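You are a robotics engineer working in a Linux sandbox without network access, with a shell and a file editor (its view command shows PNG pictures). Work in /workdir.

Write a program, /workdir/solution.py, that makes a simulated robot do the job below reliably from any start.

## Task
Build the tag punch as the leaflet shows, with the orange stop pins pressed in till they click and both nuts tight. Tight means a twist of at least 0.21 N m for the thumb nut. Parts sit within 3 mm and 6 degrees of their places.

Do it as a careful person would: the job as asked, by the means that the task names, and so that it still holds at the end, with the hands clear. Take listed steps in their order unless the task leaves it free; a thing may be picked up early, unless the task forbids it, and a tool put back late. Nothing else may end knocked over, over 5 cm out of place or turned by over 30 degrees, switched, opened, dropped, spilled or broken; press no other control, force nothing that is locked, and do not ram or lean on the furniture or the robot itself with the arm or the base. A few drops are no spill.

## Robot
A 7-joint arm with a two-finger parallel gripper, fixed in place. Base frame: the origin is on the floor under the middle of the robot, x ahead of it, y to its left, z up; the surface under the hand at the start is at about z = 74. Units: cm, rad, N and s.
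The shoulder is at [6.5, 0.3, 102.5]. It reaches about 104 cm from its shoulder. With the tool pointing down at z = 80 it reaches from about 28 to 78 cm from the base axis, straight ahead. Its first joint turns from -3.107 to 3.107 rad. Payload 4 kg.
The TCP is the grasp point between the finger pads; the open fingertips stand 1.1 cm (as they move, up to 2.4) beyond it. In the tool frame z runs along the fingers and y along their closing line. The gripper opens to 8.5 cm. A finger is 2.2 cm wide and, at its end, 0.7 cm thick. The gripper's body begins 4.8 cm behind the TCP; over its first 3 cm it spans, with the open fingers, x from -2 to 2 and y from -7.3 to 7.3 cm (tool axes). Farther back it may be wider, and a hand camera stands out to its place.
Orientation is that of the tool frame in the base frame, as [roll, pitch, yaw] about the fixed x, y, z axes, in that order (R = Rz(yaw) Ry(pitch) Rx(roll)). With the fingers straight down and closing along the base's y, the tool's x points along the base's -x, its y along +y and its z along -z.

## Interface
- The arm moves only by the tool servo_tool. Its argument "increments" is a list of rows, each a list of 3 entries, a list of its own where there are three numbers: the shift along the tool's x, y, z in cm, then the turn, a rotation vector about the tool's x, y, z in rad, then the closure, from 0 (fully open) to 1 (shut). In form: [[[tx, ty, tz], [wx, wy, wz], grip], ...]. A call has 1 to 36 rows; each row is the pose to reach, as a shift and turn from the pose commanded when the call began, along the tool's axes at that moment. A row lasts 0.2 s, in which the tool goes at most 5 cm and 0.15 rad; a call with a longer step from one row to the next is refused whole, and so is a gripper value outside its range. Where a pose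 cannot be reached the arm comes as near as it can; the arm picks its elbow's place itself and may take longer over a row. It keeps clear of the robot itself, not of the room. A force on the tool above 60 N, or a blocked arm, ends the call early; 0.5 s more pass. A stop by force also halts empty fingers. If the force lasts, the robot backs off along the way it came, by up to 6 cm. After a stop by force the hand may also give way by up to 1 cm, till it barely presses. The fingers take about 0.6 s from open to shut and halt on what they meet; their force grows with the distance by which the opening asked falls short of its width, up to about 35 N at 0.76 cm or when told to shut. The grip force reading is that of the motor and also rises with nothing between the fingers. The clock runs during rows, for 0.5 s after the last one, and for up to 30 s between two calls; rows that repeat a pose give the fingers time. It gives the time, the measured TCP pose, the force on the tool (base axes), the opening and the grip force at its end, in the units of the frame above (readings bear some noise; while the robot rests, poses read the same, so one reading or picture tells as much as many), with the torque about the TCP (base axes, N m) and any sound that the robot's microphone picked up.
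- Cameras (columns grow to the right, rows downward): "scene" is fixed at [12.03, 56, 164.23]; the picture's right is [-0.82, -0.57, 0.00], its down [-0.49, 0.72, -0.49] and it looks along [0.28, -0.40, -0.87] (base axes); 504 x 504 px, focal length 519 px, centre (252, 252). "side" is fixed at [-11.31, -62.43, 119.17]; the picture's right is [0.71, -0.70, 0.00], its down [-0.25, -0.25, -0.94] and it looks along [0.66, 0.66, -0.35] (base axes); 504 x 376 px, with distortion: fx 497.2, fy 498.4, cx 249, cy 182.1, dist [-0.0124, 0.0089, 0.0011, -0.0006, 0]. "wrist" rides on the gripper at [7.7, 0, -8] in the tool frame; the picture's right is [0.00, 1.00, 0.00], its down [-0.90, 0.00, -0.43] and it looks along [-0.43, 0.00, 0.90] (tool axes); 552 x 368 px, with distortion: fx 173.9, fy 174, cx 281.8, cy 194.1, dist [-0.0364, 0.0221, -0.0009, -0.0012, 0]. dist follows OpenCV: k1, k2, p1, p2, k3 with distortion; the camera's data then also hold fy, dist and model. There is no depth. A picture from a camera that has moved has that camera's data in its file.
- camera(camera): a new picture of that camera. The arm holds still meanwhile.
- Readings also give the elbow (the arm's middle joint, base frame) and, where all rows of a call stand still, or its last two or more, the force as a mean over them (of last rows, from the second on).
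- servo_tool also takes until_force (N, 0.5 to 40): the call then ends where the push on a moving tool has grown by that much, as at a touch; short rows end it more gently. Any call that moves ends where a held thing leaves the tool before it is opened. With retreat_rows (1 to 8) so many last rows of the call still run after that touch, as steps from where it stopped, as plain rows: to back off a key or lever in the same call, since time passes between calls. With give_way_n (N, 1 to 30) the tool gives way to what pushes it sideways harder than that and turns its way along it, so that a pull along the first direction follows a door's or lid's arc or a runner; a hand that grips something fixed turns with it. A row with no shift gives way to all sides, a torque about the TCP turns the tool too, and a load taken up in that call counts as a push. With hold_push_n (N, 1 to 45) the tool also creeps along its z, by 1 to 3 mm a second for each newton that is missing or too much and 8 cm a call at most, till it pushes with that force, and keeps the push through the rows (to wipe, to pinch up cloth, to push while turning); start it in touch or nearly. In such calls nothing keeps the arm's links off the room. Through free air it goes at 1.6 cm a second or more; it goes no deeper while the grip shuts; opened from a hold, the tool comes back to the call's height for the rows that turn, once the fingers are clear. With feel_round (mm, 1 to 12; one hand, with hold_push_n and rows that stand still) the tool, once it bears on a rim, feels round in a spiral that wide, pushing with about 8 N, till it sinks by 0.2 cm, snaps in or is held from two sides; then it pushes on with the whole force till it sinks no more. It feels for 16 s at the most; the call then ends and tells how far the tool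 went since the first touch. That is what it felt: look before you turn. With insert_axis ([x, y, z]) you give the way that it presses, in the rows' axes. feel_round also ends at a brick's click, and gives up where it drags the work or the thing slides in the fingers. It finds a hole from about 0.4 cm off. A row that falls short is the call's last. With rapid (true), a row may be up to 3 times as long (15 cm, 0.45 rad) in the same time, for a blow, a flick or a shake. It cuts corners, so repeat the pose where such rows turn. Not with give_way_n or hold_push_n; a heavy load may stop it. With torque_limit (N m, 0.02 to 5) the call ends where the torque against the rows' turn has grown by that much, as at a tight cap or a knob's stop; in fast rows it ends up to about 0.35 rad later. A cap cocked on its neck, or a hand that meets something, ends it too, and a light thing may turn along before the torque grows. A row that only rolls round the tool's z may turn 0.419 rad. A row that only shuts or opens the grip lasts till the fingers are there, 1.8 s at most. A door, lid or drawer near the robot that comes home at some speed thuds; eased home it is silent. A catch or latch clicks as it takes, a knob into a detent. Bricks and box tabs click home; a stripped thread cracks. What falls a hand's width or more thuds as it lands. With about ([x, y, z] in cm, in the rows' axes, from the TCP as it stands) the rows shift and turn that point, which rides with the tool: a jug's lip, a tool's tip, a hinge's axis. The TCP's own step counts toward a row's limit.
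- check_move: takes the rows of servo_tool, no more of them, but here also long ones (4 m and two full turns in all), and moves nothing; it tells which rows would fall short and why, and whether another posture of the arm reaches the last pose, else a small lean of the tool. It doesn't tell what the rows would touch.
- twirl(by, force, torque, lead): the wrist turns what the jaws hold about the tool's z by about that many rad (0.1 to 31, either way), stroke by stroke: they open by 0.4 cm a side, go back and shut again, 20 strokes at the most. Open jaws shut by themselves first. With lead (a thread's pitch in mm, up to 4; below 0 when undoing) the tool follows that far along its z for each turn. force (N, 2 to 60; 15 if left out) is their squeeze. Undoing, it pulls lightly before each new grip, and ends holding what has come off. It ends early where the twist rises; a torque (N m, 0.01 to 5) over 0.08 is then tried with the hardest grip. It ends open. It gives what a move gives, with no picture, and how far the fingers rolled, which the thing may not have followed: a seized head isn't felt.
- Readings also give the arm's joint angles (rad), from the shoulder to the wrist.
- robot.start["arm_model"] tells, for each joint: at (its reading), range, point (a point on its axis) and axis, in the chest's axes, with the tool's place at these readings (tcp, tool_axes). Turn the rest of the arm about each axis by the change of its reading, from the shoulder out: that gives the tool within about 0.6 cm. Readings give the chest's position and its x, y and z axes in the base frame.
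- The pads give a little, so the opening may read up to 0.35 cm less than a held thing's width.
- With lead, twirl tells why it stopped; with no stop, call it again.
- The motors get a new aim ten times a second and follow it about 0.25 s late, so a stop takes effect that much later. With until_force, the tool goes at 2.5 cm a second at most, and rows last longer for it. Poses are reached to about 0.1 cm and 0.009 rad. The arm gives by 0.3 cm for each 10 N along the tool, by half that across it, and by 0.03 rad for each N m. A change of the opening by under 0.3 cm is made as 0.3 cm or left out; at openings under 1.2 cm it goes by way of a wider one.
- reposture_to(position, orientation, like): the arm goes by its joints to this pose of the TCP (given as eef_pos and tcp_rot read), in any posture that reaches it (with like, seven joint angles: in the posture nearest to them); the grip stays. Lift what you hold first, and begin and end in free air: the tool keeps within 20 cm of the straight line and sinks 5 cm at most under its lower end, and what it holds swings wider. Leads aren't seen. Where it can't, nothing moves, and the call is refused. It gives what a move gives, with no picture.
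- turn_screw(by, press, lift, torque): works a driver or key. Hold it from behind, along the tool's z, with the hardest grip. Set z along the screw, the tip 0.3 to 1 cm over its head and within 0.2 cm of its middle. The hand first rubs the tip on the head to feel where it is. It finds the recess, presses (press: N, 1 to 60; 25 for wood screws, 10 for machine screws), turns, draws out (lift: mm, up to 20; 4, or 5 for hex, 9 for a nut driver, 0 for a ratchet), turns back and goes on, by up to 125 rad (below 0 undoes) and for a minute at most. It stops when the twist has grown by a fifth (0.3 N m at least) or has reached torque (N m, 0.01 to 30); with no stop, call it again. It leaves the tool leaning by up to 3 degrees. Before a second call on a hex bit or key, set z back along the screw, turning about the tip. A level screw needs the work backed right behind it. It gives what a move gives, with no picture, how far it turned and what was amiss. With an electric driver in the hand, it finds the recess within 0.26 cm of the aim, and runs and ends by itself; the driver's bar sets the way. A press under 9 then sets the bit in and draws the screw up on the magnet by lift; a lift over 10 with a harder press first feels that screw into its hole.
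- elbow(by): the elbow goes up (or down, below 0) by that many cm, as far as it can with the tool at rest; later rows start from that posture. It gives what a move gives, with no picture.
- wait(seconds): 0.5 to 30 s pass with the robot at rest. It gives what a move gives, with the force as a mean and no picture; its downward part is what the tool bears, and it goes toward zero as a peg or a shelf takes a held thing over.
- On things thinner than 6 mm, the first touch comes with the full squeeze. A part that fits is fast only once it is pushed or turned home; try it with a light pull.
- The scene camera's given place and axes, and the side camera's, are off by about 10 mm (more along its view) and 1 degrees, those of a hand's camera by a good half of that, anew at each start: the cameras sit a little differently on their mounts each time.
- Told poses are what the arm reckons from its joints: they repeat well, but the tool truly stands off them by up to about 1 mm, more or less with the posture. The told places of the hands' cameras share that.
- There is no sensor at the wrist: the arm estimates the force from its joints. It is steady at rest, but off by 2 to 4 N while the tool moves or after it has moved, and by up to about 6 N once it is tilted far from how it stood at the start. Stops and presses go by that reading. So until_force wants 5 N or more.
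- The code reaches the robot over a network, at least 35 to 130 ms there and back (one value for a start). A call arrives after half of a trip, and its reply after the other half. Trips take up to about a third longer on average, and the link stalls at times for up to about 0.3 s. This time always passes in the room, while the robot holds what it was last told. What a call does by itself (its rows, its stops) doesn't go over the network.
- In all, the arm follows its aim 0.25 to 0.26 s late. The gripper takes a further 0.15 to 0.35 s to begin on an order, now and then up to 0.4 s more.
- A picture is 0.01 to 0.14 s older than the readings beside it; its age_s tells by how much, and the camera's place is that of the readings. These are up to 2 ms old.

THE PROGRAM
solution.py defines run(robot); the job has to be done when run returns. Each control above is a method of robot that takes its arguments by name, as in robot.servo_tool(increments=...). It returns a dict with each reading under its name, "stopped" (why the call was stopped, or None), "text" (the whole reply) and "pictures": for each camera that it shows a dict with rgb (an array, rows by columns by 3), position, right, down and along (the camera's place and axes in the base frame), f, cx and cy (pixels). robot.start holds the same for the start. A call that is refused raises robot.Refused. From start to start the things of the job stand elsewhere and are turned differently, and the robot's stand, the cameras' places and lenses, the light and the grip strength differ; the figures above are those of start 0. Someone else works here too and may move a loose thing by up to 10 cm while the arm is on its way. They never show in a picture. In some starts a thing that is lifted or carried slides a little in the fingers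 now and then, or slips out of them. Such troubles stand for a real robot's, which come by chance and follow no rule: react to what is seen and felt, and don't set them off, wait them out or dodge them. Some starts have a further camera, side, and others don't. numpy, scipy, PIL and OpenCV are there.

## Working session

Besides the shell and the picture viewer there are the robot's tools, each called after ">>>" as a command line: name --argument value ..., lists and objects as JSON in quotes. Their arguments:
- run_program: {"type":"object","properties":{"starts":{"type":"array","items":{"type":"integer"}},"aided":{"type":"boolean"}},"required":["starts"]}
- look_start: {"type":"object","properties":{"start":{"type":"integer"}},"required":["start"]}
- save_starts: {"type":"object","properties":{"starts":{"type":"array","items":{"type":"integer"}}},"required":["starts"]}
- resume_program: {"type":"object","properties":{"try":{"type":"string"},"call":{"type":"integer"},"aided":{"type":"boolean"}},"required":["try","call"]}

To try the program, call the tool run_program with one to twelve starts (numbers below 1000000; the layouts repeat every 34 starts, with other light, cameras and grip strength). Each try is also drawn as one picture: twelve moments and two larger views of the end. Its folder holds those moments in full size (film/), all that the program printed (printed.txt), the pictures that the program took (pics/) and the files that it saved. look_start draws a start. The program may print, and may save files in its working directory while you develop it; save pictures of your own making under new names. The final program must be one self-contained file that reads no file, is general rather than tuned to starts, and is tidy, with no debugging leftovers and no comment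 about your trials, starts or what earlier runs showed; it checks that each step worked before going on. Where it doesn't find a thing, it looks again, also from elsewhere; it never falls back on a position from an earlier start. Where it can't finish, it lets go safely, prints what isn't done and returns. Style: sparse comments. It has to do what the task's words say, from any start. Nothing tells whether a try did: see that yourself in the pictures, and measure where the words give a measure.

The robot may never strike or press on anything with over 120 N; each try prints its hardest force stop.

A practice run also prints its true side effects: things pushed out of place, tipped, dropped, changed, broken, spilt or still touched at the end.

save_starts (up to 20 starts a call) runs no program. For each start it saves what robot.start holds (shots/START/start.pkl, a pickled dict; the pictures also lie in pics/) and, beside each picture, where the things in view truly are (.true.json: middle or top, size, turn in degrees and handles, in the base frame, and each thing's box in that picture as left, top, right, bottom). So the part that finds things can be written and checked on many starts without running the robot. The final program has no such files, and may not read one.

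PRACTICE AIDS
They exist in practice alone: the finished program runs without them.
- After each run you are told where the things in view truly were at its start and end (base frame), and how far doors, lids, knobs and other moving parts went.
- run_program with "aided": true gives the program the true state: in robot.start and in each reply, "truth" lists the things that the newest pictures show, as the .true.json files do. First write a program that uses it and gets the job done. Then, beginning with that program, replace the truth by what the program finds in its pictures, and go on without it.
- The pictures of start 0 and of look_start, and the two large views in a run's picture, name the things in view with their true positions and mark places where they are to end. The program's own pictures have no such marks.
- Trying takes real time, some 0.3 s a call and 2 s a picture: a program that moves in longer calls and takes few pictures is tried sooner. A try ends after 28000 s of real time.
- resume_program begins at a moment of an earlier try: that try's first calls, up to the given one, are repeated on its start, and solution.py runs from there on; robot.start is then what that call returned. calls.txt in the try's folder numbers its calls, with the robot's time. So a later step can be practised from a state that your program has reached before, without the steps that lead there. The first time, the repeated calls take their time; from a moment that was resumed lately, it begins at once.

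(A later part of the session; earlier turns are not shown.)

>>> run_program --starts '[1,3,5,7,9,11,12,14]' --aided true

```text
start 1: the program ran to its end; ended at 1290 s after 714 calls; force stops 0; side effects: punch nut is still touched; picture: runs/021_start1/film.png
truly, at the start (base frame, cm): punch base middle [35.4, 39.0, 80.1], turned -45.0 degrees; die plate middle [8.9, 55.1, 75.6], turned 43.0 degrees; stripper plate middle [54.9, 13.5, 75.6], turned 69.0 degrees; punch plate middle [3.5, 60.8, 75.6], turned 43.0 degrees; head plate middle [65.3, 8.6, 75.7], turned -94.0 degrees; die button middle [34.6, 11.8, 74.9], turned 154.0 degrees; hole punch middle [30.3, 28.4, 76.4], turned -148.0 degrees; die button middle [38.3, 24.5, 74.9], turned 82.0 degrees; hole punch middle [16.5, 33.7, 76.4], turned -113.0 degrees; die button middle [45.0, 46.9, 74.9], turned -75.0 degrees; hole punch middle [63.2, 33.6, 76.4], turned 31.0 degrees; spacer collar middle [35.1, 21.5, 74.4], turned 107.0 degrees; rubber spring middle [39.4, 47.5, 75.2], turned 32.0 degrees; washer middle [30.7, 58.3, 75.3], turned -58.0 degrees; spacer collar middle [28.2, 22.6, 74.4], turned 117.0 degrees; rubber spring middle [25.0, 66.2, 75.2], turned 149.0 degrees
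truly, at the end (base frame, cm): punch base middle [35.4, 39.0, 80.1], turned -45.0 degrees; die plate middle [35.1, 38.6, 76.6], turned 135.0 degrees; stripper plate middle [35.1, 38.6, 78.2], turned 135.0 degrees; punch plate middle [35.1, 38.6, 81.4], turned 135.0 degrees; head plate middle [34.9, 38.5, 83.8], turned -46.0 degrees; die button middle [38.0, 35.6, 76.1], turned -117.0 degrees; hole punch middle [32.2, 41.5, 80.4], turned -101.0 degrees; die button middle [35.0, 38.6, 76.1], turned 51.0 degrees; hole punch middle [35.1, 38.6, 80.4], turned -144.0 degrees; die button middle [32.1, 41.5, 76.1], turned -147.0 degrees; hole punch middle [38.0, 35.6, 80.4], turned 91.0 degrees; spacer collar middle [29.5, 44.1, 77.4], turned 118.0 degrees; rubber spring middle [29.6, 44.1, 79.8], turned 17.0 degrees; washer middle [40.5, 33.0, 85.4], turned -76.0 degrees; spacer collar middle [40.6, 33.0, 77.4], turned 121.0 degrees; rubber spring middle [40.5, 33.1, 79.8], turned 120.0 degrees
Setback: the stop pin did not click.
Setback: the rubber spring is not where it was seen.
Setback: the thumb nut did not go in.
Setback: the thumb nut did not go in.
Setback: the thumb nut did not go in.
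Setback: the thumb nut did not go in.
Setback: the thumb nut did not go in.
Not done: thumb nut

start 3: the program ran to its end; ended at 1131 s after 745 calls; force stops 0; side effects: none; picture: runs/021_start3/film.png
truly, at the start (base frame, cm): punch base middle [44.9, 43.2, 80.1], turned 123.0 degrees; die plate middle [24.2, 58.3, 75.6], turned 56.0 degrees; stripper plate middle [59.3, 21.4, 75.6], turned 39.0 degrees; punch plate middle [17.8, 62.6, 75.6], turned 56.0 degrees; head plate middle [64.0, 8.6, 75.4], turned 15.0 degrees; die button middle [24.6, 38.0, 74.9], turned -133.0 degrees; hole punch middle [34.6, 37.2, 76.4], turned -57.0 degrees; die button middle [20.7, 41.9, 74.9], turned -149.0 degrees; hole punch middle [40.9, 32.8, 76.4], turned 119.0 degrees; die button middle [51.5, 56.0, 74.9], turned -163.0 degrees; hole punch middle [42.5, 23.4, 76.4], turned -116.0 degrees; spacer collar middle [47.4, 59.8, 74.4], turned 76.0 degrees; rubber spring middle [27.3, 49.3, 75.2], turned -141.0 degrees; washer middle [33.1, 71.5, 75.3], turned -45.0 degrees; spacer collar middle [32.3, 34.3, 74.4], turned 39.0 degrees; rubber spring middle [31.7, 80.1, 75.2], turned 127.0 degrees
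truly, at the end (base frame, cm): punch base middle [44.9, 43.2, 80.1], turned 123.0 degrees; die plate middle [45.4, 43.5, 76.6], turned 123.0 degrees; stripper plate middle [45.4, 43.5, 78.2], turned 123.0 degrees; punch plate middle [45.4, 43.6, 81.4], turned 123.0 degrees; head plate middle [45.3, 43.5, 83.4], turned 123.0 degrees; die button middle [45.4, 43.5, 76.1], turned -129.0 degrees; hole punch middle [45.4, 43.6, 80.4], turned -70.0 degrees; die button middle [43.1, 47.0, 76.1], turned 92.0 degrees; hole punch middle [47.6, 40.1, 80.4], turned 153.0 degrees; die button middle [47.6, 40.0, 76.1], turned 120.0 degrees; hole punch middle [43.1, 47.1, 80.4], turned -68.0 degrees; spacer collar middle [41.1, 50.1, 77.4], turned 46.0 degrees; rubber spring middle [49.6, 37.0, 79.8], turned -167.0 degrees; washer middle [33.1, 71.5, 75.3], turned -45.0 degrees; spacer collar middle [49.6, 37.0, 77.4], turned -8.0 degrees; rubber spring middle [41.1, 50.1, 79.8], turned 174.0 degrees
Setback: the arm stopped on its way.
Setback: the rubber spring is not to be seen in its place.
Setback: the arm stopped on its way.
Setback: the rubber spring is not to be seen in its place.
Setback: the fingers met something on the way to the head plate.
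Setback: the head plate did not go in.
Setback: the head plate did not go in.
Setback: the head plate slipped out of the fingers.
Setback: no head plate lies where the fingers can take it.
Not done: head plate, washer, washer, thumb nut, thumb nut

start 5: the program ran to its end; ended at 1175 s after 574 calls; force stops 0; side effects: none; picture: runs/021_start5/film.png
truly, at the start (base frame, cm): punch base middle [20.4, 46.2, 80.1], turned -40.0 degrees; die plate middle [5.2, 61.5, 75.6], turned 33.0 degrees; stripper plate middle [50.0, 20.1, 75.6], turned 49.0 degrees; punch plate middle [1.0, 68.1, 75.6], turned 33.0 degrees; head plate middle [52.9, 7.2, 75.7], turned -109.0 degrees; die button middle [28.4, 24.0, 74.9], turned 86.0 degrees; hole punch middle [58.8, 36.9, 76.4], turned 85.0 degrees; die button middle [33.0, 48.5, 74.9], turned -144.0 degrees; hole punch middle [63.1, 33.1, 76.4], turned 23.0 degrees; die button middle [9.0, 54.5, 74.9], turned 108.0 degrees; hole punch middle [42.7, 54.2, 76.4], turned 147.0 degrees; spacer collar middle [4.1, 39.7, 74.4], turned -155.0 degrees; rubber spring middle [1.8, 45.0, 75.2], turned -108.0 degrees; washer middle [26.9, 75.1, 75.3], turned -56.0 degrees; spacer collar middle [32.4, 60.2, 74.4], turned 149.0 degrees; rubber spring middle [8.2, 44.3, 75.2], turned 137.0 degrees
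truly, at the end (base frame, cm): punch base middle [20.4, 46.2, 80.1], turned -40.0 degrees; die plate middle [20.0, 45.8, 76.6], turned 140.0 degrees; stripper plate middle [20.0, 45.8, 78.2], turned 140.0 degrees; punch plate middle [20.0, 45.8, 81.4], turned 139.0 degrees; head plate middle [20.0, 45.7, 83.3], turned -40.0 degrees; die button middle [23.2, 43.1, 76.1], turned 161.0 degrees; hole punch middle [20.0, 45.8, 80.4], turned 104.0 degrees; die button middle [16.8, 48.5, 76.1], turned 130.0 degrees; hole punch middle [23.2, 43.1, 80.4], turned 87.0 degrees; die button middle [20.0, 45.8, 76.1], turned 89.0 degrees; hole punch middle [16.8, 48.5, 80.4], turned -176.0 degrees; spacer collar middle [14.1, 50.8, 77.4], turned 160.0 degrees; rubber spring middle [25.9, 40.7, 79.8], turned -147.0 degrees; washer middle [25.9, 40.7, 84.1], turned -84.0 degrees; spacer collar middle [26.0, 40.7, 77.4], turned 138.0 degrees; rubber spring middle [14.0, 50.9, 79.8], turned 96.0 degrees
The tag punch is built.

start 7: the program ran to its end; ended at 1235 s after 714 calls; force stops 0; side effects: none; picture: runs/021_start7/film.png
truly, at the start (base frame, cm): punch base middle [39.7, 47.2, 80.1], turned -42.0 degrees; die plate middle [18.9, 66.0, 75.6], turned 47.0 degrees; stripper plate middle [56.6, 19.6, 75.6], turned 33.0 degrees; punch plate middle [13.2, 71.3, 75.6], turned 47.0 degrees; head plate middle [80.4, 22.8, 74.6], turned 47.0 degrees; die button middle [48.3, 52.1, 74.9], turned -150.0 degrees; hole punch middle [40.5, 25.3, 76.4], turned 5.0 degrees; die button middle [31.3, 43.6, 74.9], turned 115.0 degrees; hole punch middle [48.5, 37.1, 76.4], turned -66.0 degrees; die button middle [40.6, 62.2, 74.9], turned -94.0 degrees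; hole punch middle [38.8, 30.2, 76.4], turned -47.0 degrees; spacer collar middle [23.7, 58.7, 74.4], turned -156.0 degrees; rubber spring middle [27.8, 37.3, 75.2], turned 112.0 degrees; washer middle [32.2, 70.1, 75.3], turned -59.0 degrees; spacer collar middle [53.0, 48.9, 74.4], turned 127.0 degrees; rubber spring middle [10.7, 52.8, 75.2], turned 54.0 degrees
truly, at the end (base frame, cm): punch base middle [39.7, 47.2, 80.1], turned -42.0 degrees; die plate middle [39.3, 46.7, 76.6], turned 138.0 degrees; stripper plate middle [39.3, 46.8, 78.2], turned 138.0 degrees; punch plate middle [39.3, 46.7, 81.4], turned 138.0 degrees; head plate middle [39.2, 46.7, 83.9], turned 137.0 degrees; die button middle [39.3, 46.7, 76.1], turned -118.0 degrees; hole punch middle [42.4, 44.0, 80.4], turned 67.0 degrees; die button middle [36.2, 49.6, 76.1], turned 40.0 degrees; hole punch middle [36.2, 49.5, 80.4], turned -78.0 degrees; die button middle [42.4, 44.0, 76.1], turned -27.0 degrees; hole punch middle [39.4, 46.7, 80.4], turned -49.0 degrees; spacer collar middle [45.1, 41.5, 77.4], turned -179.0 degrees; rubber spring middle [33.6, 52.0, 79.8], turned 99.0 degrees; washer middle [45.1, 41.5, 85.6], turned -86.0 degrees; spacer collar middle [33.6, 52.0, 77.4], turned 122.0 degrees; rubber spring middle [45.1, 41.5, 79.8], turned 12.0 degrees
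Setback: the die button slipped out of the fingers.
Setback: the thumb nut did not go in.
Setback: the thumb nut slipped out of the fingers.
Setback: no thumb nut lies where the fingers can take it.
Setback: no thumb nut lies where the fingers can take it.
Setback: no thumb nut lies where the fingers can take it.
Not done: thumb nut

start 9: the program ran to its end; ended at 1101 s after 536 calls; force stops 1, the hardest at 60 N; side effects: none; picture: runs/021_start9/film.png
truly, at the start (base frame, cm): punch base middle [26.5, 44.5, 80.1], turned 144.0 degrees; die plate middle [5.6, 59.3, 75.6], turned 38.0 degrees; stripper plate middle [49.4, 14.3, 75.6], turned 28.0 degrees; punch plate middle [0.7, 65.4, 75.6], turned 38.0 degrees; head plate middle [48.7, 3.7, 75.8], turned -165.0 degrees; die button middle [16.6, 40.4, 74.9], turned -131.0 degrees; hole punch middle [28.2, 24.1, 76.4], turned -6.0 degrees; die button middle [14.9, 37.1, 74.9], turned -42.0 degrees; hole punch middle [45.7, 33.5, 76.4], turned -143.0 degrees; die button middle [11.3, 35.3, 74.9], turned 11.0 degrees; hole punch middle [41.5, 31.9, 76.4], turned -59.0 degrees; spacer collar middle [10.0, 46.2, 74.4], turned -91.0 degrees; rubber spring middle [40.5, 38.8, 75.2], turned -132.0 degrees; washer middle [29.0, 62.1, 75.3], turned -70.0 degrees; spacer collar middle [18.6, 62.5, 74.4], turned -103.0 degrees; rubber spring middle [50.3, 45.9, 75.2], turned -32.0 degrees
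truly, at the end (base frame, cm): punch base middle [26.5, 44.5, 80.1], turned 144.0 degrees; die plate middle [26.9, 45.0, 76.6], turned 144.0 degrees; stripper plate middle [26.9, 45.0, 78.2], turned 144.0 degrees; punch plate middle [26.9, 45.0, 81.4], turned 144.0 degrees; head plate middle [26.9, 45.0, 83.3], turned -36.0 degrees; die button middle [30.2, 42.5, 76.1], turned -88.0 degrees; hole punch middle [26.9, 45.0, 80.4], turned 1.0 degrees; die button middle [26.9, 45.0, 76.1], turned -37.0 degrees; hole punch middle [23.6, 47.5, 80.4], turned -90.0 degrees; die button middle [23.5, 47.4, 76.1], turned -82.0 degrees; hole punch middle [30.3, 42.5, 80.4], turned -5.0 degrees; spacer collar middle [33.2, 40.3, 77.4], turned -129.0 degrees; rubber spring middle [33.2, 40.3, 79.8], turned -111.0 degrees; washer middle [20.6, 49.6, 84.1], turned -92.0 degrees; spacer collar middle [20.6, 49.6, 77.4], turned -115.0 degrees; rubber spring middle [20.6, 49.6, 79.8], turned -52.0 degrees
The tag punch is built.

start 11: the program ran to its end; ended at 506 s after 277 calls; force stops 1, the hardest at 60 N; side effects: none; picture: runs/021_start11/film.png
truly, at the start (base frame, cm): punch base middle [33.9, 47.4, 80.1], turned -49.0 degrees; die plate middle [5.8, 67.8, 75.6], turned 40.0 degrees; stripper plate middle [54.1, 29.1, 75.6], turned 54.0 degrees; punch plate middle [0.8, 73.8, 75.6], turned 40.0 degrees; head plate middle [64.9, 21.0, 75.3], turned 73.0 degrees; die button middle [20.6, 38.1, 74.9], turned 124.0 degrees; hole punch middle [29.2, 28.5, 76.4], turned 17.0 degrees; die button middle [42.3, 56.4, 74.9], turned 163.0 degrees; hole punch middle [50.5, 47.3, 76.4], turned -96.0 degrees; die button middle [23.6, 57.6, 74.9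], turned 126.0 degrees; hole punch middle [31.1, 32.4, 76.4], turned 10.0 degrees; spacer collar middle [25.4, 41.6, 74.4], turned -73.0 degrees; rubber spring middle [11.8, 59.2, 75.2], turned 18.0 degrees; washer middle [25.2, 72.0, 75.3], turned -51.0 degrees; spacer collar middle [13.8, 47.8, 74.4], turned -25.0 degrees; rubber spring middle [16.0, 67.9, 75.2], turned 128.0 degrees
truly, at the end (base frame, cm): punch base middle [33.9, 47.4, 80.1], turned -49.0 degrees; die plate middle [5.8, 67.8, 75.6], turned 40.0 degrees; stripper plate middle [54.1, 29.1, 75.6], turned 54.0 degrees; punch plate middle [0.8, 73.8, 75.6], turned 40.0 degrees; head plate middle [64.9, 21.0, 75.3], turned 73.0 degrees; die button middle [36.1, 43.9, 76.1], turned 168.0 degrees; hole punch middle [29.2, 28.5, 76.4], turned 17.0 degrees; die button middle [30.7, 50.2, 76.1], turned 68.0 degrees; hole punch middle [50.5, 47.3, 76.4], turned -96.0 degrees; die button middle [33.4, 47.0, 76.1], turned 103.0 degrees; hole punch middle [31.1, 32.4, 76.4], turned 10.0 degrees; spacer collar middle [25.4, 41.6, 74.4], turned -73.0 degrees; rubber spring middle [11.8, 59.2, 75.2], turned 18.0 degrees; washer middle [25.2, 72.0, 75.3], turned -51.0 degrees; spacer collar middle [13.8, 47.8, 74.4], turned -25.0 degrees; rubber spring middle [16.0, 67.9, 75.2], turned 128.0 degrees
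Setback: the stop pin is not to be seen in its place.
Setback: no stop pin lies where the fingers can take it.
Setback: no stop pin lies where the fingers can take it.
Setback: no stop pin lies where the fingers can take it.
Setback: no stop pin lies where the fingers can take it.
Setback: no stop pin lies where the fingers can take it.
Not done: stop pin, die plate, spacer collar, spacer collar, stripper plate, rubber spring, rubber spring, punch plate, hole punch, hole punch, hole punch, head plate, washer, washer, thumb nut, thumb nut

start 12: the program ran to its end; ended at 2363 s after 1131 calls; force stops 1, the hardest at 60 N; side effects: none; picture: runs/021_start12/film.png
truly, at the start (base frame, cm): punch base middle [32.4, 34.7, 80.1], turned -135.0 degrees; die plate middle [12.1, 66.5, 75.6], turned 34.0 degrees; stripper plate middle [51.3, 21.8, 75.6], turned 44.0 degrees; punch plate middle [7.7, 73.0, 75.6], turned 34.0 degrees; head plate middle [67.2, 13.9, 74.6], turned 53.0 degrees; die button middle [15.9, 56.8, 74.9], turned 96.0 degrees; hole punch middle [20.4, 35.2, 76.4], turned -59.0 degrees; die button middle [12.3, 37.0, 74.9], turned -22.0 degrees; hole punch middle [48.7, 42.1, 76.4], turned -8.0 degrees; die button middle [42.3, 13.3, 74.9], turned -136.0 degrees; hole punch middle [44.4, 46.4, 76.4], turned -84.0 degrees; spacer collar middle [8.5, 52.5, 74.4], turned -109.0 degrees; rubber spring middle [28.5, 44.8, 75.2], turned -178.0 degrees; washer middle [24.7, 62.1, 75.3], turned -63.0 degrees; spacer collar middle [14.1, 47.8, 74.4], turned -36.0 degrees; rubber spring middle [24.9, 39.7, 75.2], turned -99.0 degrees
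truly, at the end (base frame, cm): punch base middle [32.4, 34.7, 80.1], turned -136.0 degrees; die plate middle [32.0, 35.1, 76.6], turned 44.0 degrees; stripper plate middle [31.9, 35.1, 78.2], turned 44.0 degrees; punch plate middle [31.9, 35.1, 81.4], turned 44.0 degrees; head plate middle [31.9, 35.1, 83.4], turned 44.0 degrees; die button middle [29.0, 32.2, 76.1], turned 78.0 degrees; hole punch middle [34.9, 38.1, 80.3], turned -40.0 degrees; die button middle [34.9, 38.0, 76.1], turned 109.0 degrees; hole punch middle [28.9, 32.2, 80.4], turned 36.0 degrees; die button middle [32.0, 35.1, 76.1], turned -42.0 degrees; hole punch middle [31.9, 35.1, 80.4], turned -8.0 degrees; spacer collar middle [26.3, 29.6, 77.4], turned -77.0 degrees; rubber spring middle [26.3, 29.7, 79.8], turned -118.0 degrees; washer middle [26.3, 29.6, 84.3], turned -67.0 degrees; spacer collar middle [37.5, 40.6, 77.4], turned 15.0 degrees; rubber spring middle [37.5, 40.5, 79.7], turned -41.0 degrees
Setback: the stop pin did not click.
Setback: the head plate did not go in.
The tag punch is built.

start 14: the program ran to its end; ended at 860 s after 582 calls; force stops 0; side effects: none; picture: runs/021_start14/film.png
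truly, at the start (base frame, cm): punch base middle [59.8, 7.0, 80.1], turned -91.0 degrees; die plate middle [59.1, 37.6, 75.6], turned 4.0 degrees; stripper plate middle [65.9, -24.9, 75.6], turned -9.0 degrees; punch plate middle [58.5, 45.4, 75.6], turned 4.0 degrees; head plate middle [58.7, -37.9, 75.2], turned -39.0 degrees; die button middle [43.1, 6.1, 74.9], turned 161.0 degrees; hole punch middle [68.2, 0.8, 76.4], turned 129.0 degrees; die button middle [48.4, -5.8, 74.9], turned -175.0 degrees; hole punch middle [46.6, 19.4, 76.4], turned 148.0 degrees; die button middle [45.4, 36.6, 74.9], turned 89.0 degrees; hole punch middle [57.6, -6.1, 76.4], turned 170.0 degrees; spacer collar middle [49.1, 52.5, 74.4], turned 163.0 degrees; rubber spring middle [41.4, 28.0, 75.2], turned -165.0 degrees; washer middle [70.3, 30.5, 75.3], turned -79.0 degrees; spacer collar middle [58.6, 29.4, 74.4], turned 79.0 degrees; rubber spring middle [70.8, 6.5, 75.2], turned 51.0 degrees
truly, at the end (base frame, cm): punch base middle [59.8, 7.0, 80.1], turned -91.0 degrees; die plate middle [59.2, 7.0, 76.6], turned 89.0 degrees; stripper plate middle [59.2, 7.0, 78.2], turned 89.0 degrees; punch plate middle [59.2, 7.0, 81.4], turned 89.0 degrees; head plate middle [59.2, 7.0, 83.4], turned 90.0 degrees; die button middle [59.2, 11.1, 76.1], turned 73.0 degrees; hole punch middle [59.3, 11.1, 80.4], turned 82.0 degrees; die button middle [59.2, 7.0, 76.1], turned -132.0 degrees; hole punch middle [59.2, 2.8, 80.4], turned 164.0 degrees; die button middle [59.2, 2.8, 76.1], turned 122.0 degrees; hole punch middle [59.2, 7.0, 80.4], turned 124.0 degrees; spacer collar middle [59.1, -0.8, 77.4], turned 115.0 degrees; rubber spring middle [59.1, -0.8, 79.8], turned 156.0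 degrees; washer middle [59.3, 14.7, 84.2], turned -108.0 degrees; spacer collar middle [59.3, 14.8, 77.4], turned 42.0 degrees; rubber spring middle [59.3, 14.8, 79.8], turned 39.0 degrees
Setback: the washer slipped out of the fingers.
Setback: no washer lies where the fingers can take it.
Setback: no washer lies where the fingers can take it.
Setback: no washer lies where the fingers can take it.
Setback: no washer lies where the fingers can take it.
Setback: no washer lies where the fingers can take it.
Not done: washer, thumb nut, thumb nut
```

```bash
cd /workdir; cat runs/021_start1/log.txt | cut -c1-900
```

```text
die button t0 #0 base [0.49, 0.89, 0.34, 0.34, 0.21, 0.24, 0.33, 0.3, 0.32, 0.33] [34.926 38.621 73.998] -0.784
   pin block 0.86 0.06;   die plate 1.00 0.42;   stripper plate 0.99 0.12;   punch plate 0.89 0.27;   head plate 0.96 0.44;   die button 0.75 0.71 0.69 0.41;   stop pin 0.80 0.78;   spacer collar 0.96 0.91 0.43;   rubber spring 0.97 0.92 0.39;   hole punch 0.98 0.94 0.94 0.55;   washer 0.93 0.91 0.69;   thumb nut 1.00 1.00 0.36;clutter 738
base[0.90 [0.08 0.04] -0.002] mount [-0.206 -0.245  0.743] [0.    0.004 0.002]
at [44.9 47.  74. ] lean 0.0 along 0.0 gap 0.70 twist -0.1 [0.85 [ 0.11 -0.03  0.  ]] [0.75 [ 0.01  0.   -0.  ]] [0.61 [ 0.02  0.02 -0.  ]] open 1.55 held [0.09 0.   0.03]
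  spin 0.26 twist -1.5 hold[0.69 [-0.08  0.06  0.  ] [ 0.001 -0.01   0.   ]] base[0.92 [0.01 0.01] 0.000] base[0.92 [-0.02  0.02] -0.000] (0.2 -0.5 -3.5 F1)->1.65 F[ 0. -1.  1.] seen[0.88 [ 0.   -0.01 -0.05]] 
die button t103 #52 at [38.2 24.6 74. ] lean 0.0 along 0.0 gap 0.70 twist 1.2 [0.82 [0.11 0.02 0.  ]] [0.86 [-0.02 -0.01  0.  ]] [0.77 [-0.01 -0.    0.  ]] open 1.59 held [0.01 0.   0.01]
  spin 2.09 twist 0.4 hold[0.64 [-0.08  0.05 -0.  ] [ 0.001 -0.014  0.   ]] base[0.92 [ 0.01 -0.03] 0.000] base[0.91 [-0.01  0.  ] -0.000] (-0.6 0.1 -3.6 F1)->1.64 F[-0.  0.  0.] seen[0.80 [ 0.01  0.01 -0.02]] 
die button t133 #74 at [34.5 11.9 74. ] lean 0.0 along 0.0 gap 0.70 twist 0.1 [0.85 [ 0.08 -0.02  0.  ]] [0.85 [-0.01 -0.01  0.  ]] [0.82 [0.01 0.   0.  ]] open 1.55 held [0.08 0.   0.03]
  spin 2.88 twist 1.3 hold[0.43 [-0.02  0.02 -0.  ] [0.002 0.02  0.   ]] base[0.94 [-0.01  0.  ] 0.000] base[0.92 [ 0.02 -0.  ] -0.000] (0.1 0.3 -2.9 F0)->1.65 F[-0.  1.  0.] seen[0.67 [-0.01 -0.01 -0.02]] 
stop pin t162 #96 at [52.  29.8 77.6] lean 0.0 along 0.0 gap 0.70 twist -0.1 [0.92 [ 0.09 -0.06 -0.  ]] [0.86 [ 0.02  0.01 -0.  ]] [0.74 [ 0.02  0.04 -0.  ]] open 1.37 held [ 0.04  0.   -0.04]
  spin 1.57 twist -0.2 hold[0.69 [-0.06  0.03  0.  ] [-0.002  0.024  0.   ]] base[0.92 [-0.01 -0.  ] 0.000] base[0.97 [ 0.02 -0.01] 0.000] (-0.1 0.3 -2.5 F10)(0.54 F2)(0.53 F7)(0.51 F12)(0.41 F16){#125 heard: snap} (-0.02 F14)seen[0.77 [-0.03  0.   -0.02]] 
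stop pin t202 #127 at [55.3 32.8 77.6] lean 0.0 along 0.0 gap 0.70 twist -0.1 [0.92 [ 0.08 -0.05 -0.  ]] [0.86 [ 0.03  0.02 -0.  ]] [0.74 [ 0.02  0.02 -0.  ]] open 1.37 held [-0.04  0.    0.03]
  spin 1.57 twist -0.1 hold[0.78 [-0.03  0.05  0.  ] [-0.006  0.024  0.   ]] base[0.91 [-0.05  0.02] -0.001] base[1.00 [ 0.02 -0.01] 0.001] (0.7 0.2 -2.4 F12)(0.62 F5)(0.62 F10)(0.57 F14)(0.54 F18)(0.50 F23)(0.49 F29)(0.48 F35)(0.47 F39)(0.44 F44)(0.43 F50)(0.43 F53)seen[0.84 [ 0.03  0.01 -0.05]] 
  SETBACK #164 the stop pin did not click []

stop pin t253 #166 (0.44 F2)(0.43 F5)(0.45 F10)(0.45 F15)(0.45 F20)(0.44 F26){#177 heard: snap} (-0.03 F24)seen[0.73 [ 0.01  0.   -0.03]] 
die plate t268 #179 at [ 8.8 55.2 75.2] lean 0.0 along 0.0 gap 0.70 twist -0.8 [1.00 [0.12 0.03 0.  ]] [1.00 [0.   0.01 0.01]] [0.97 [-0.02 -0.02  0.02]] open 4.0 held [-0.15  0.    0.07]
  spin 3.14 twist 1.4 hold[0.87 [-0.01  0.04  0.  ] [-0.002 -0.    -0.001]] base[0.93 [0.02 0.02] -0.000] (-0.0 0.2 -2.8 F-3)->10.15 F[-2.  1. -3.] (-0.1 0.6 -3.0 F-3)->3.26 F[-1.  1. -3.] (-0.2 0.5 -2.9 F-3)->2.22 F[-2. -2. -2.] seen[0.79 [ 0.01  0.03 -0.  ]] 
spacer collar t308 #206 at [35.  21.6 74. ] lean 0.0 along 0.0 gap 0.70 twist -0.1 [0.98 [ 0.15 -0.06 -0.  ]] [0.98 [ 0.    0.05 -0.  ]] [0.96 [-0.01  0.   -0.  ]] open 2.33 held [ 0.01  0.   -0.02]
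  spin 1.57 twist -0.3 hold[0.90 [-0.02  0.05 -0.  ] [-0.005 -0.02  -0.   ]] base[0.89 [-0.    0.01] 0.000] (0.4 -0.2 -2.5 F3)->10.15 F[-1.  0.  0.] (0.2 -0.2 -3.6 F1)->5.07 F[-0.  1.  2.] seen[0.63 [-0.01  0.01 -0.06]] 
spacer collar t343 #230 at [28.1 22.7 74. ] lean 0.0 along 0.0 gap 0.70 twist -0.0 [1.00 [ 0.12  0.   -0.  ]] [1.00 [ 0.01  0.02 -0.  ]] [0.99 [-0.   -0.01 -0.  ]] open 2.33 held [-0.    0.    0.08]
  spin 1.57 twist 0.0 hold[0.90 [-0.08  0.07 -0.  ] [ 0.001 -0.015  0.   ]] base[0.91 [0.01 0.  ] 0.001] (0.2 -0.5 -3.4 F1)->10.20 F[-1.  1.  1.] (-0.3 -0.4 -3.1 F1)->5.02 F[-1.  1.  1.] seen[0.71 [-0.    0.01 -0.02]] 
stripper plate t374 #254 at [54.9 13.6 75.2] lean 0.0 along 0.0 gap 0.70 twist 0.9 [1.00 [ 0.09 -0.02  0.  ]] [1.00 [-0.   -0.01 -0.01]] [0.98 [ 0.   -0.02 -0.  ]] open 4.0 held [0.02 0.   0.06]
  spin 3.14 twist 1.4 hold[0.95 [-0.03  0.03  0.  ] [-0.008  0.003  0.005]] base[0.88 [-0.01  0.01] 0.003] (-0.2 -0.3 -3.0 F-3)->10.19 F[-1.  0. -3.] (-0.0 0.4 -2.8 F-3)->3.82 F[-1.  1. -4.] seen[0.97 [ 0.02  0.01 -0.01]] 
rubber spring t410 #279 at [39.3 47.6 74. ] lean 0.0 along 0.0 gap 0.70 twist 0.1 [0.74 [0.13 0.02 0.  ]] [0.74 [0. 0. 0.]] [0.70 [-0.   -0.01  0.  ]] open 2.63 held [-0.03  0.   -0.02]
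  spin 1.57 twist -0.3 hold[0.77 [-0.04  0.04 -0.  ] [ 0.001  0.021 -0.   ]] base[0.88 [ 0.01 -0.01] -0.003] (-0.2 -0.2 -3.4 F1)->10.11 F[-1.  0.  1.] (-0.3 -0.0 -2.9 F1)->4.66 F[-1.  2.  1.] seen[0.68 [-0.01  0.03  0.01]] 
rubber spring t444 #303 at [24.9 66.2 74. ] lean 0.0 along 0.0 gap 0.70 twist 0.3 [0.63 [0.09 0.04 0.  ]] [0.34 [0. 0. 0.]] 
  SETBACK #308 the rubber spring is not where it was seen []

rubber spring t455 #310 base [0.65, 0.8, 0.22, 0.23, 0.21, 0.25, 0.28, 0.23, 0.28, 0.26] [35.045 38.612 73.985] -0.785
   pin block 0.93 0.22;   punch plate 0.83 0.20;   head plate 0.94 0.46;   rubber spring 0.90 0.35;   hole punch 0.98 0.93 0.92 0.52;   washer 0.90 0.88 0.48;   thumb nut 1.00 0.99 0.32;clutter 488
at [16.9 70.9 74. ] lean 0.1 along 0.2 gap 0.70 twist -0.1 [0.56 [-0.01  0.    0.  ]] [0.70 [-0.    0.01  0.  ]] [0.70 [-0.01 -0.01  0.  ]] open 2.59 held [-0.08  0.   -0.  ]
  spin 1.57 twist 0.0 hold[0.88 [-0.02  0.06  0.  ] [ 0.006  0.02  -0.   ]] base[0.91 [-0.01  0.01] -0.001] (-0.4 1.1 -2.8 F1)->10.28 F[-1.  0.  1.] (-0.7 0.6 -3.3 F2)->4.70 F[-1.  0.  2.] seen[0.63 [-0.03  0.03 -0.  ]] 
punch plate t537 #355 at [ 3.6 60.9 75.2] lean 0.0 along 0.0 gap 0.70 twist -0.9 [0.79 [ 0.01  0.   -0.  ]] [0.79 [-0.   -0.01 -0.  ]] [0.80 [ 0.   -0.01  0.01]] open 4.0 held [-0.02  0.   -0.07]
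  spin 3.14 twist 1.4 hold[0.78 [-0.04  0.04 -0.  ] [0.003 0.003 0.003]] base[0.79 [ 0.05 -0.01] 0.000] (0.4 -0.2 -2.4 F-4)->10.24 F[-1.  0. -3.] (-0.0 0.4 -3.8 F-4)->7.03 F[-3. -1. -2.] seen[0.90 [ 0.03  0.01 -0.01]] 
hole punch t572 #379 at [30.3 28.5 74. ] lean 0.0 along 0.0 gap 0.70 twist -0.1 [0.96 [-0.03  0.   -0.  ]] [0.97 [ 0.03  0.03 -0.  ]] [0.84 [-0.01 -0.03 -0.  ]] open 1.29 held [-0.09  0.   -0.04]
  spin 2.36 twist 0.6 hold[0.84 [-0.08  0.01 -0.  ] [-0.     0.001  0.   ]] base[0.81 [-0.04 -0.  ] -0.000] (0.3 0.5 0.2 F7)(0.4 0.7 0.1 F7)(-0.6 -0.4 -2.8 F1)->4.97 F[-0.  0.  1.] (-0.5 -0.7 -2.3 F2)->4.21 F[-0. -2.  2.] seen[1.00 [0.02 0.02 0.04]] 
hole punch t613 #409 at [16.5 33.8 74. ] lean 0.0 along 0.0 gap 0.70 twist 0.0 [0.79 [ 0.01 -0.02 -0.  ]] [0.83 [-0.01 -0.   -0.  ]] [0.80 [ 0. -0. -0.]] open 1.29 held [-0.03  0.    0.01]
  spin 1.57 twist -0.1 hold[0.89 [-0.04  0.05  0.  ] [-0.012  0.005 -0.   ]] base[0.82 [0.01 0.  ] 0.000] (0.2 0.1 -2.9 F1)->4.88 F[-2.  1.  2.] (0.0 0.2 -3.0 F1)->4.10 F[-2.  0.  1.] seen[1.00 [-0.01  0.   -0.1 ]] 
hole punch t645 #433 at [63.2 33.6 74. ] lean 0.0 along 0.0 gap 0.70 twist -0.0 [0.89 [-0.07 -0.02 -0.  ]] [0.90 [ 0.01  0.01 -0.  ]] [0.76 [-0.01 -0.01 -0.  ]] open 1.29 held [ 0.02  0.   -0.02]
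  spin 2.36 twist 0.7 hold[0.80 [-0.03 -0.    0.  ] [-0.008  0.01  -0.   ]] base[0.79 [0.01 0.  ] -0.000] (0.1 0.3 -1.1 F0)(0.1 0.1 -1.8 F1)->5.04 F[-1.  1.  2.] (0.1 -0.1 -1.9 F1)->4.18 F[-1.  1.  1.] seen[0.96 [-0.01 -0.   -0.11]] 
head plate t684 #461 at [65.1  8.7 75.1] lean 0.0 along 0.0 gap 0.70 twist 1.4 [0.99 [-0.03  0.04 -0.06]] [0.96 [ 0.03  0.01 -0.  ]] [0.95 [-0.01  0.    0.01]] open 4.0 held [0.02 0.   0.03]
  spin 3.14 twist 1.4 hold[0.92 [0.   0.05 0.  ] [ 0.013 -0.002  0.003]] base[0.71 [0.   0.06] 0.008] (0.0 -0.3 -2.0 F-1)->10.24 F[-1.  1. -1.] (-0.4 -0.3 -0.4 F3)(0.2 0.8 -2.8 F0)->8.82 F[-2. -0. -0.] seen[0.93 [ 0.   -0.04 -0.02]] 
washer t722 #488 at [33.8 53.2 75.1] lean 0.0 along 0.0 gap 0.70 twist -0.0 [1.00 [-0.01 -0.   -0.  ]] [0.90 [ 0.01  0.01 -0.  ]] [0.85 [ 0.    0.01 -0.  ]] open 2.41 held [-0.03  0.    0.04]
  spin 1.57 twist -0.3 hold[0.82 [-0.02  0.04 -0.  ] [ 0.004 -0.007  0.   ]] base[1.00 [-0.01 -0.06] -0.008] (0.4 -0.2 -3.2 F2)->10.08 F[-1.  2.  1.] seen[0.78 [-0.01  0.01 -0.12]] 
washer t749 #509 at [30.7 58.3 75.1] lean 0.0 along 0.0 gap 0.70 twist -0.1 [1.00 [-0.02 -0.01 -0.  ]] [0.96 [ 0.01  0.   -0.  ]] [0.93 [ 0.01 -0.   -0.  ]] open 2.41 held [-0.02  0.   -0.01]
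  spin 1.57 twist 0.0 hold[0.80 [-0.02  0.04  0.  ] [ 0.009  0.001 -0.   ]] base[0.99 [-0. -0.] 0.000] (-0.7 -0.1 -3.5 F1)->10.11 F[-2.  1.  0.] seen[0.84 [ 0.01  0.01 -0.03]] 
thumb nut t775 #530 at [25.  34.1 74. ] lean 0.0 along 0.0 gap 0.70 twist -0.3 [1.00 [-0.01  0.    0.  ]] [0.97 [ 0.01  0.02 -0.  ]] [0.96 [-0.   -0.02 -0.  ]] open 3.0 held [-0.  0.  0.]
  spin 1.57 twist -0.3 hold[0.79 [-0.05  0.05  0.  ] [ 0.008  0.019 -0.   ]] base[0.99 [0. 0.] -0.001] (0.1 0.2 -3.3 F0)->11.08 F[-3.  1.  0.] seen[0.72 [-0.    0.02  0.05]] base[0.85 [0.01 0.02] -0.002] twirl(12.0 z10.87 None) twirl(24.0 z10.76 None) twirl(36.0 z10.50 None) twirl(46.5 z10.37 the twist at the wrist rose to the torque asked for) seen[0.57 [ 0.02  0.01 -0.14]] 
thumb nut t1035 #563 at [20.2 48.1 74. ] lean 0.0 along 0.0 gap 0.70 twist 0.3 [1.00 [-0.    0.01 -0.  ]] [0.96 [ 0.01 -0.    0.  ]] [0.88 [-0.02 -0.    0.  ]] open 2.96 held [-0.02  0.    0.05]
  spin 1.57 twist 0.0 hold[0.86 [-0.09  0.04  0.  ] [ 0.007  0.009 -0.   ]] base[0.82 [-0.01 -0.01] 0.001] (0.2 0.4 -3.1 F1)->11.48 F[-3. -0.  8.] 
  SETBACK #581 the thumb nut did not go in ['mean force: [-3.15, -0.23, 8.41]']

thumb nut t1066 #583 base [0.75, 0.88, 0.27, 0.22, 0.51, 0.49, 0.2, 0.18, 0.15, 0.17] [35.048 38.609 73.977] -0.787
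   pin block 0.93 0.08;clutter 967
  spin 1.57 twist 0.0 hold[0.80 [-0.04 -0.    0.  ] [-0.    0.01  0.  ]] base[0.82 [-0.03  0.02] 0.001] (0.1 -0.3 -3.6 F1)->11.48 F[-3. -0.  7.] 
  SETBACK #612 the thumb nut did not go in ['mean force: [-2.83, -0.38, 7.11]']

thumb nut t1118 #614 base [0.79, 0.91, 0.22, 0.22, 0.3, 0.28, 0.16, 0.17, 0.14, 0.13] [35.052 38.6   73.978] -0.786
   pin block 0.93 0.05;clutter 1879
  spin 1.57 twist 0.0 hold[0.82 [-0. -0.  0.] [-0.002  0.009 -0.   ]] base[0.83 [-0.03  0.04] -0.000] (0.0 -0.2 -1.2 F4)(0.7 0.6 -0.2 F5)(-0.2 -0.6 -2.6 F1)->11.46 F[-2. -0.  7.] 
  SETBACK #649 the thumb nut did not go in ['mean force: [-2.49, -0.04, 7.55]']

thumb nut t1180 #651 base [0.79, 0.87, 0.3, 0.3, 0.24, 0.21, 0.29, 0.27, 0.11, 0.09] [35.042 38.612 73.989] -0.787
   pin block 0.88;clutter 1239
  spin 1.57 twist 0.0 hold[0.78 [-0.01  0.01  0.  ] [ 0.001  0.02  -0.   ]] base[0.80 [-0.02 -0.  ] 0.000] (-0.2 0.1 -2.7 F1)->11.44 F[-3. -0.  8.] 
  SETBACK #680 the thumb nut did not go in ['mean force: [-2.85, -0.24, 8.2]']

thumb nut t1235 #682 base [0.74, 0.87, 0.25, 0.22, 0.51, 0.5, 0.18, 0.18, 0.2, 0.2] [35.052 38.606 73.978] -0.787
   pin block 0.93;clutter 872
  spin 1.57 twist 0.0 hold[0.82 [-0. -0.  0.] [-0.     0.019  0.   ]] base[0.80 [-0.01  0.01] 0.001] (-0.0 -0.0 -2.9 F1)->11.46 F[-2. -1.  9.] 
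  SETBACK #711 the thumb nut did not go in ['mean force: [-2.43, -0.64, 8.49]']

END real 2960 s, calls 714
```

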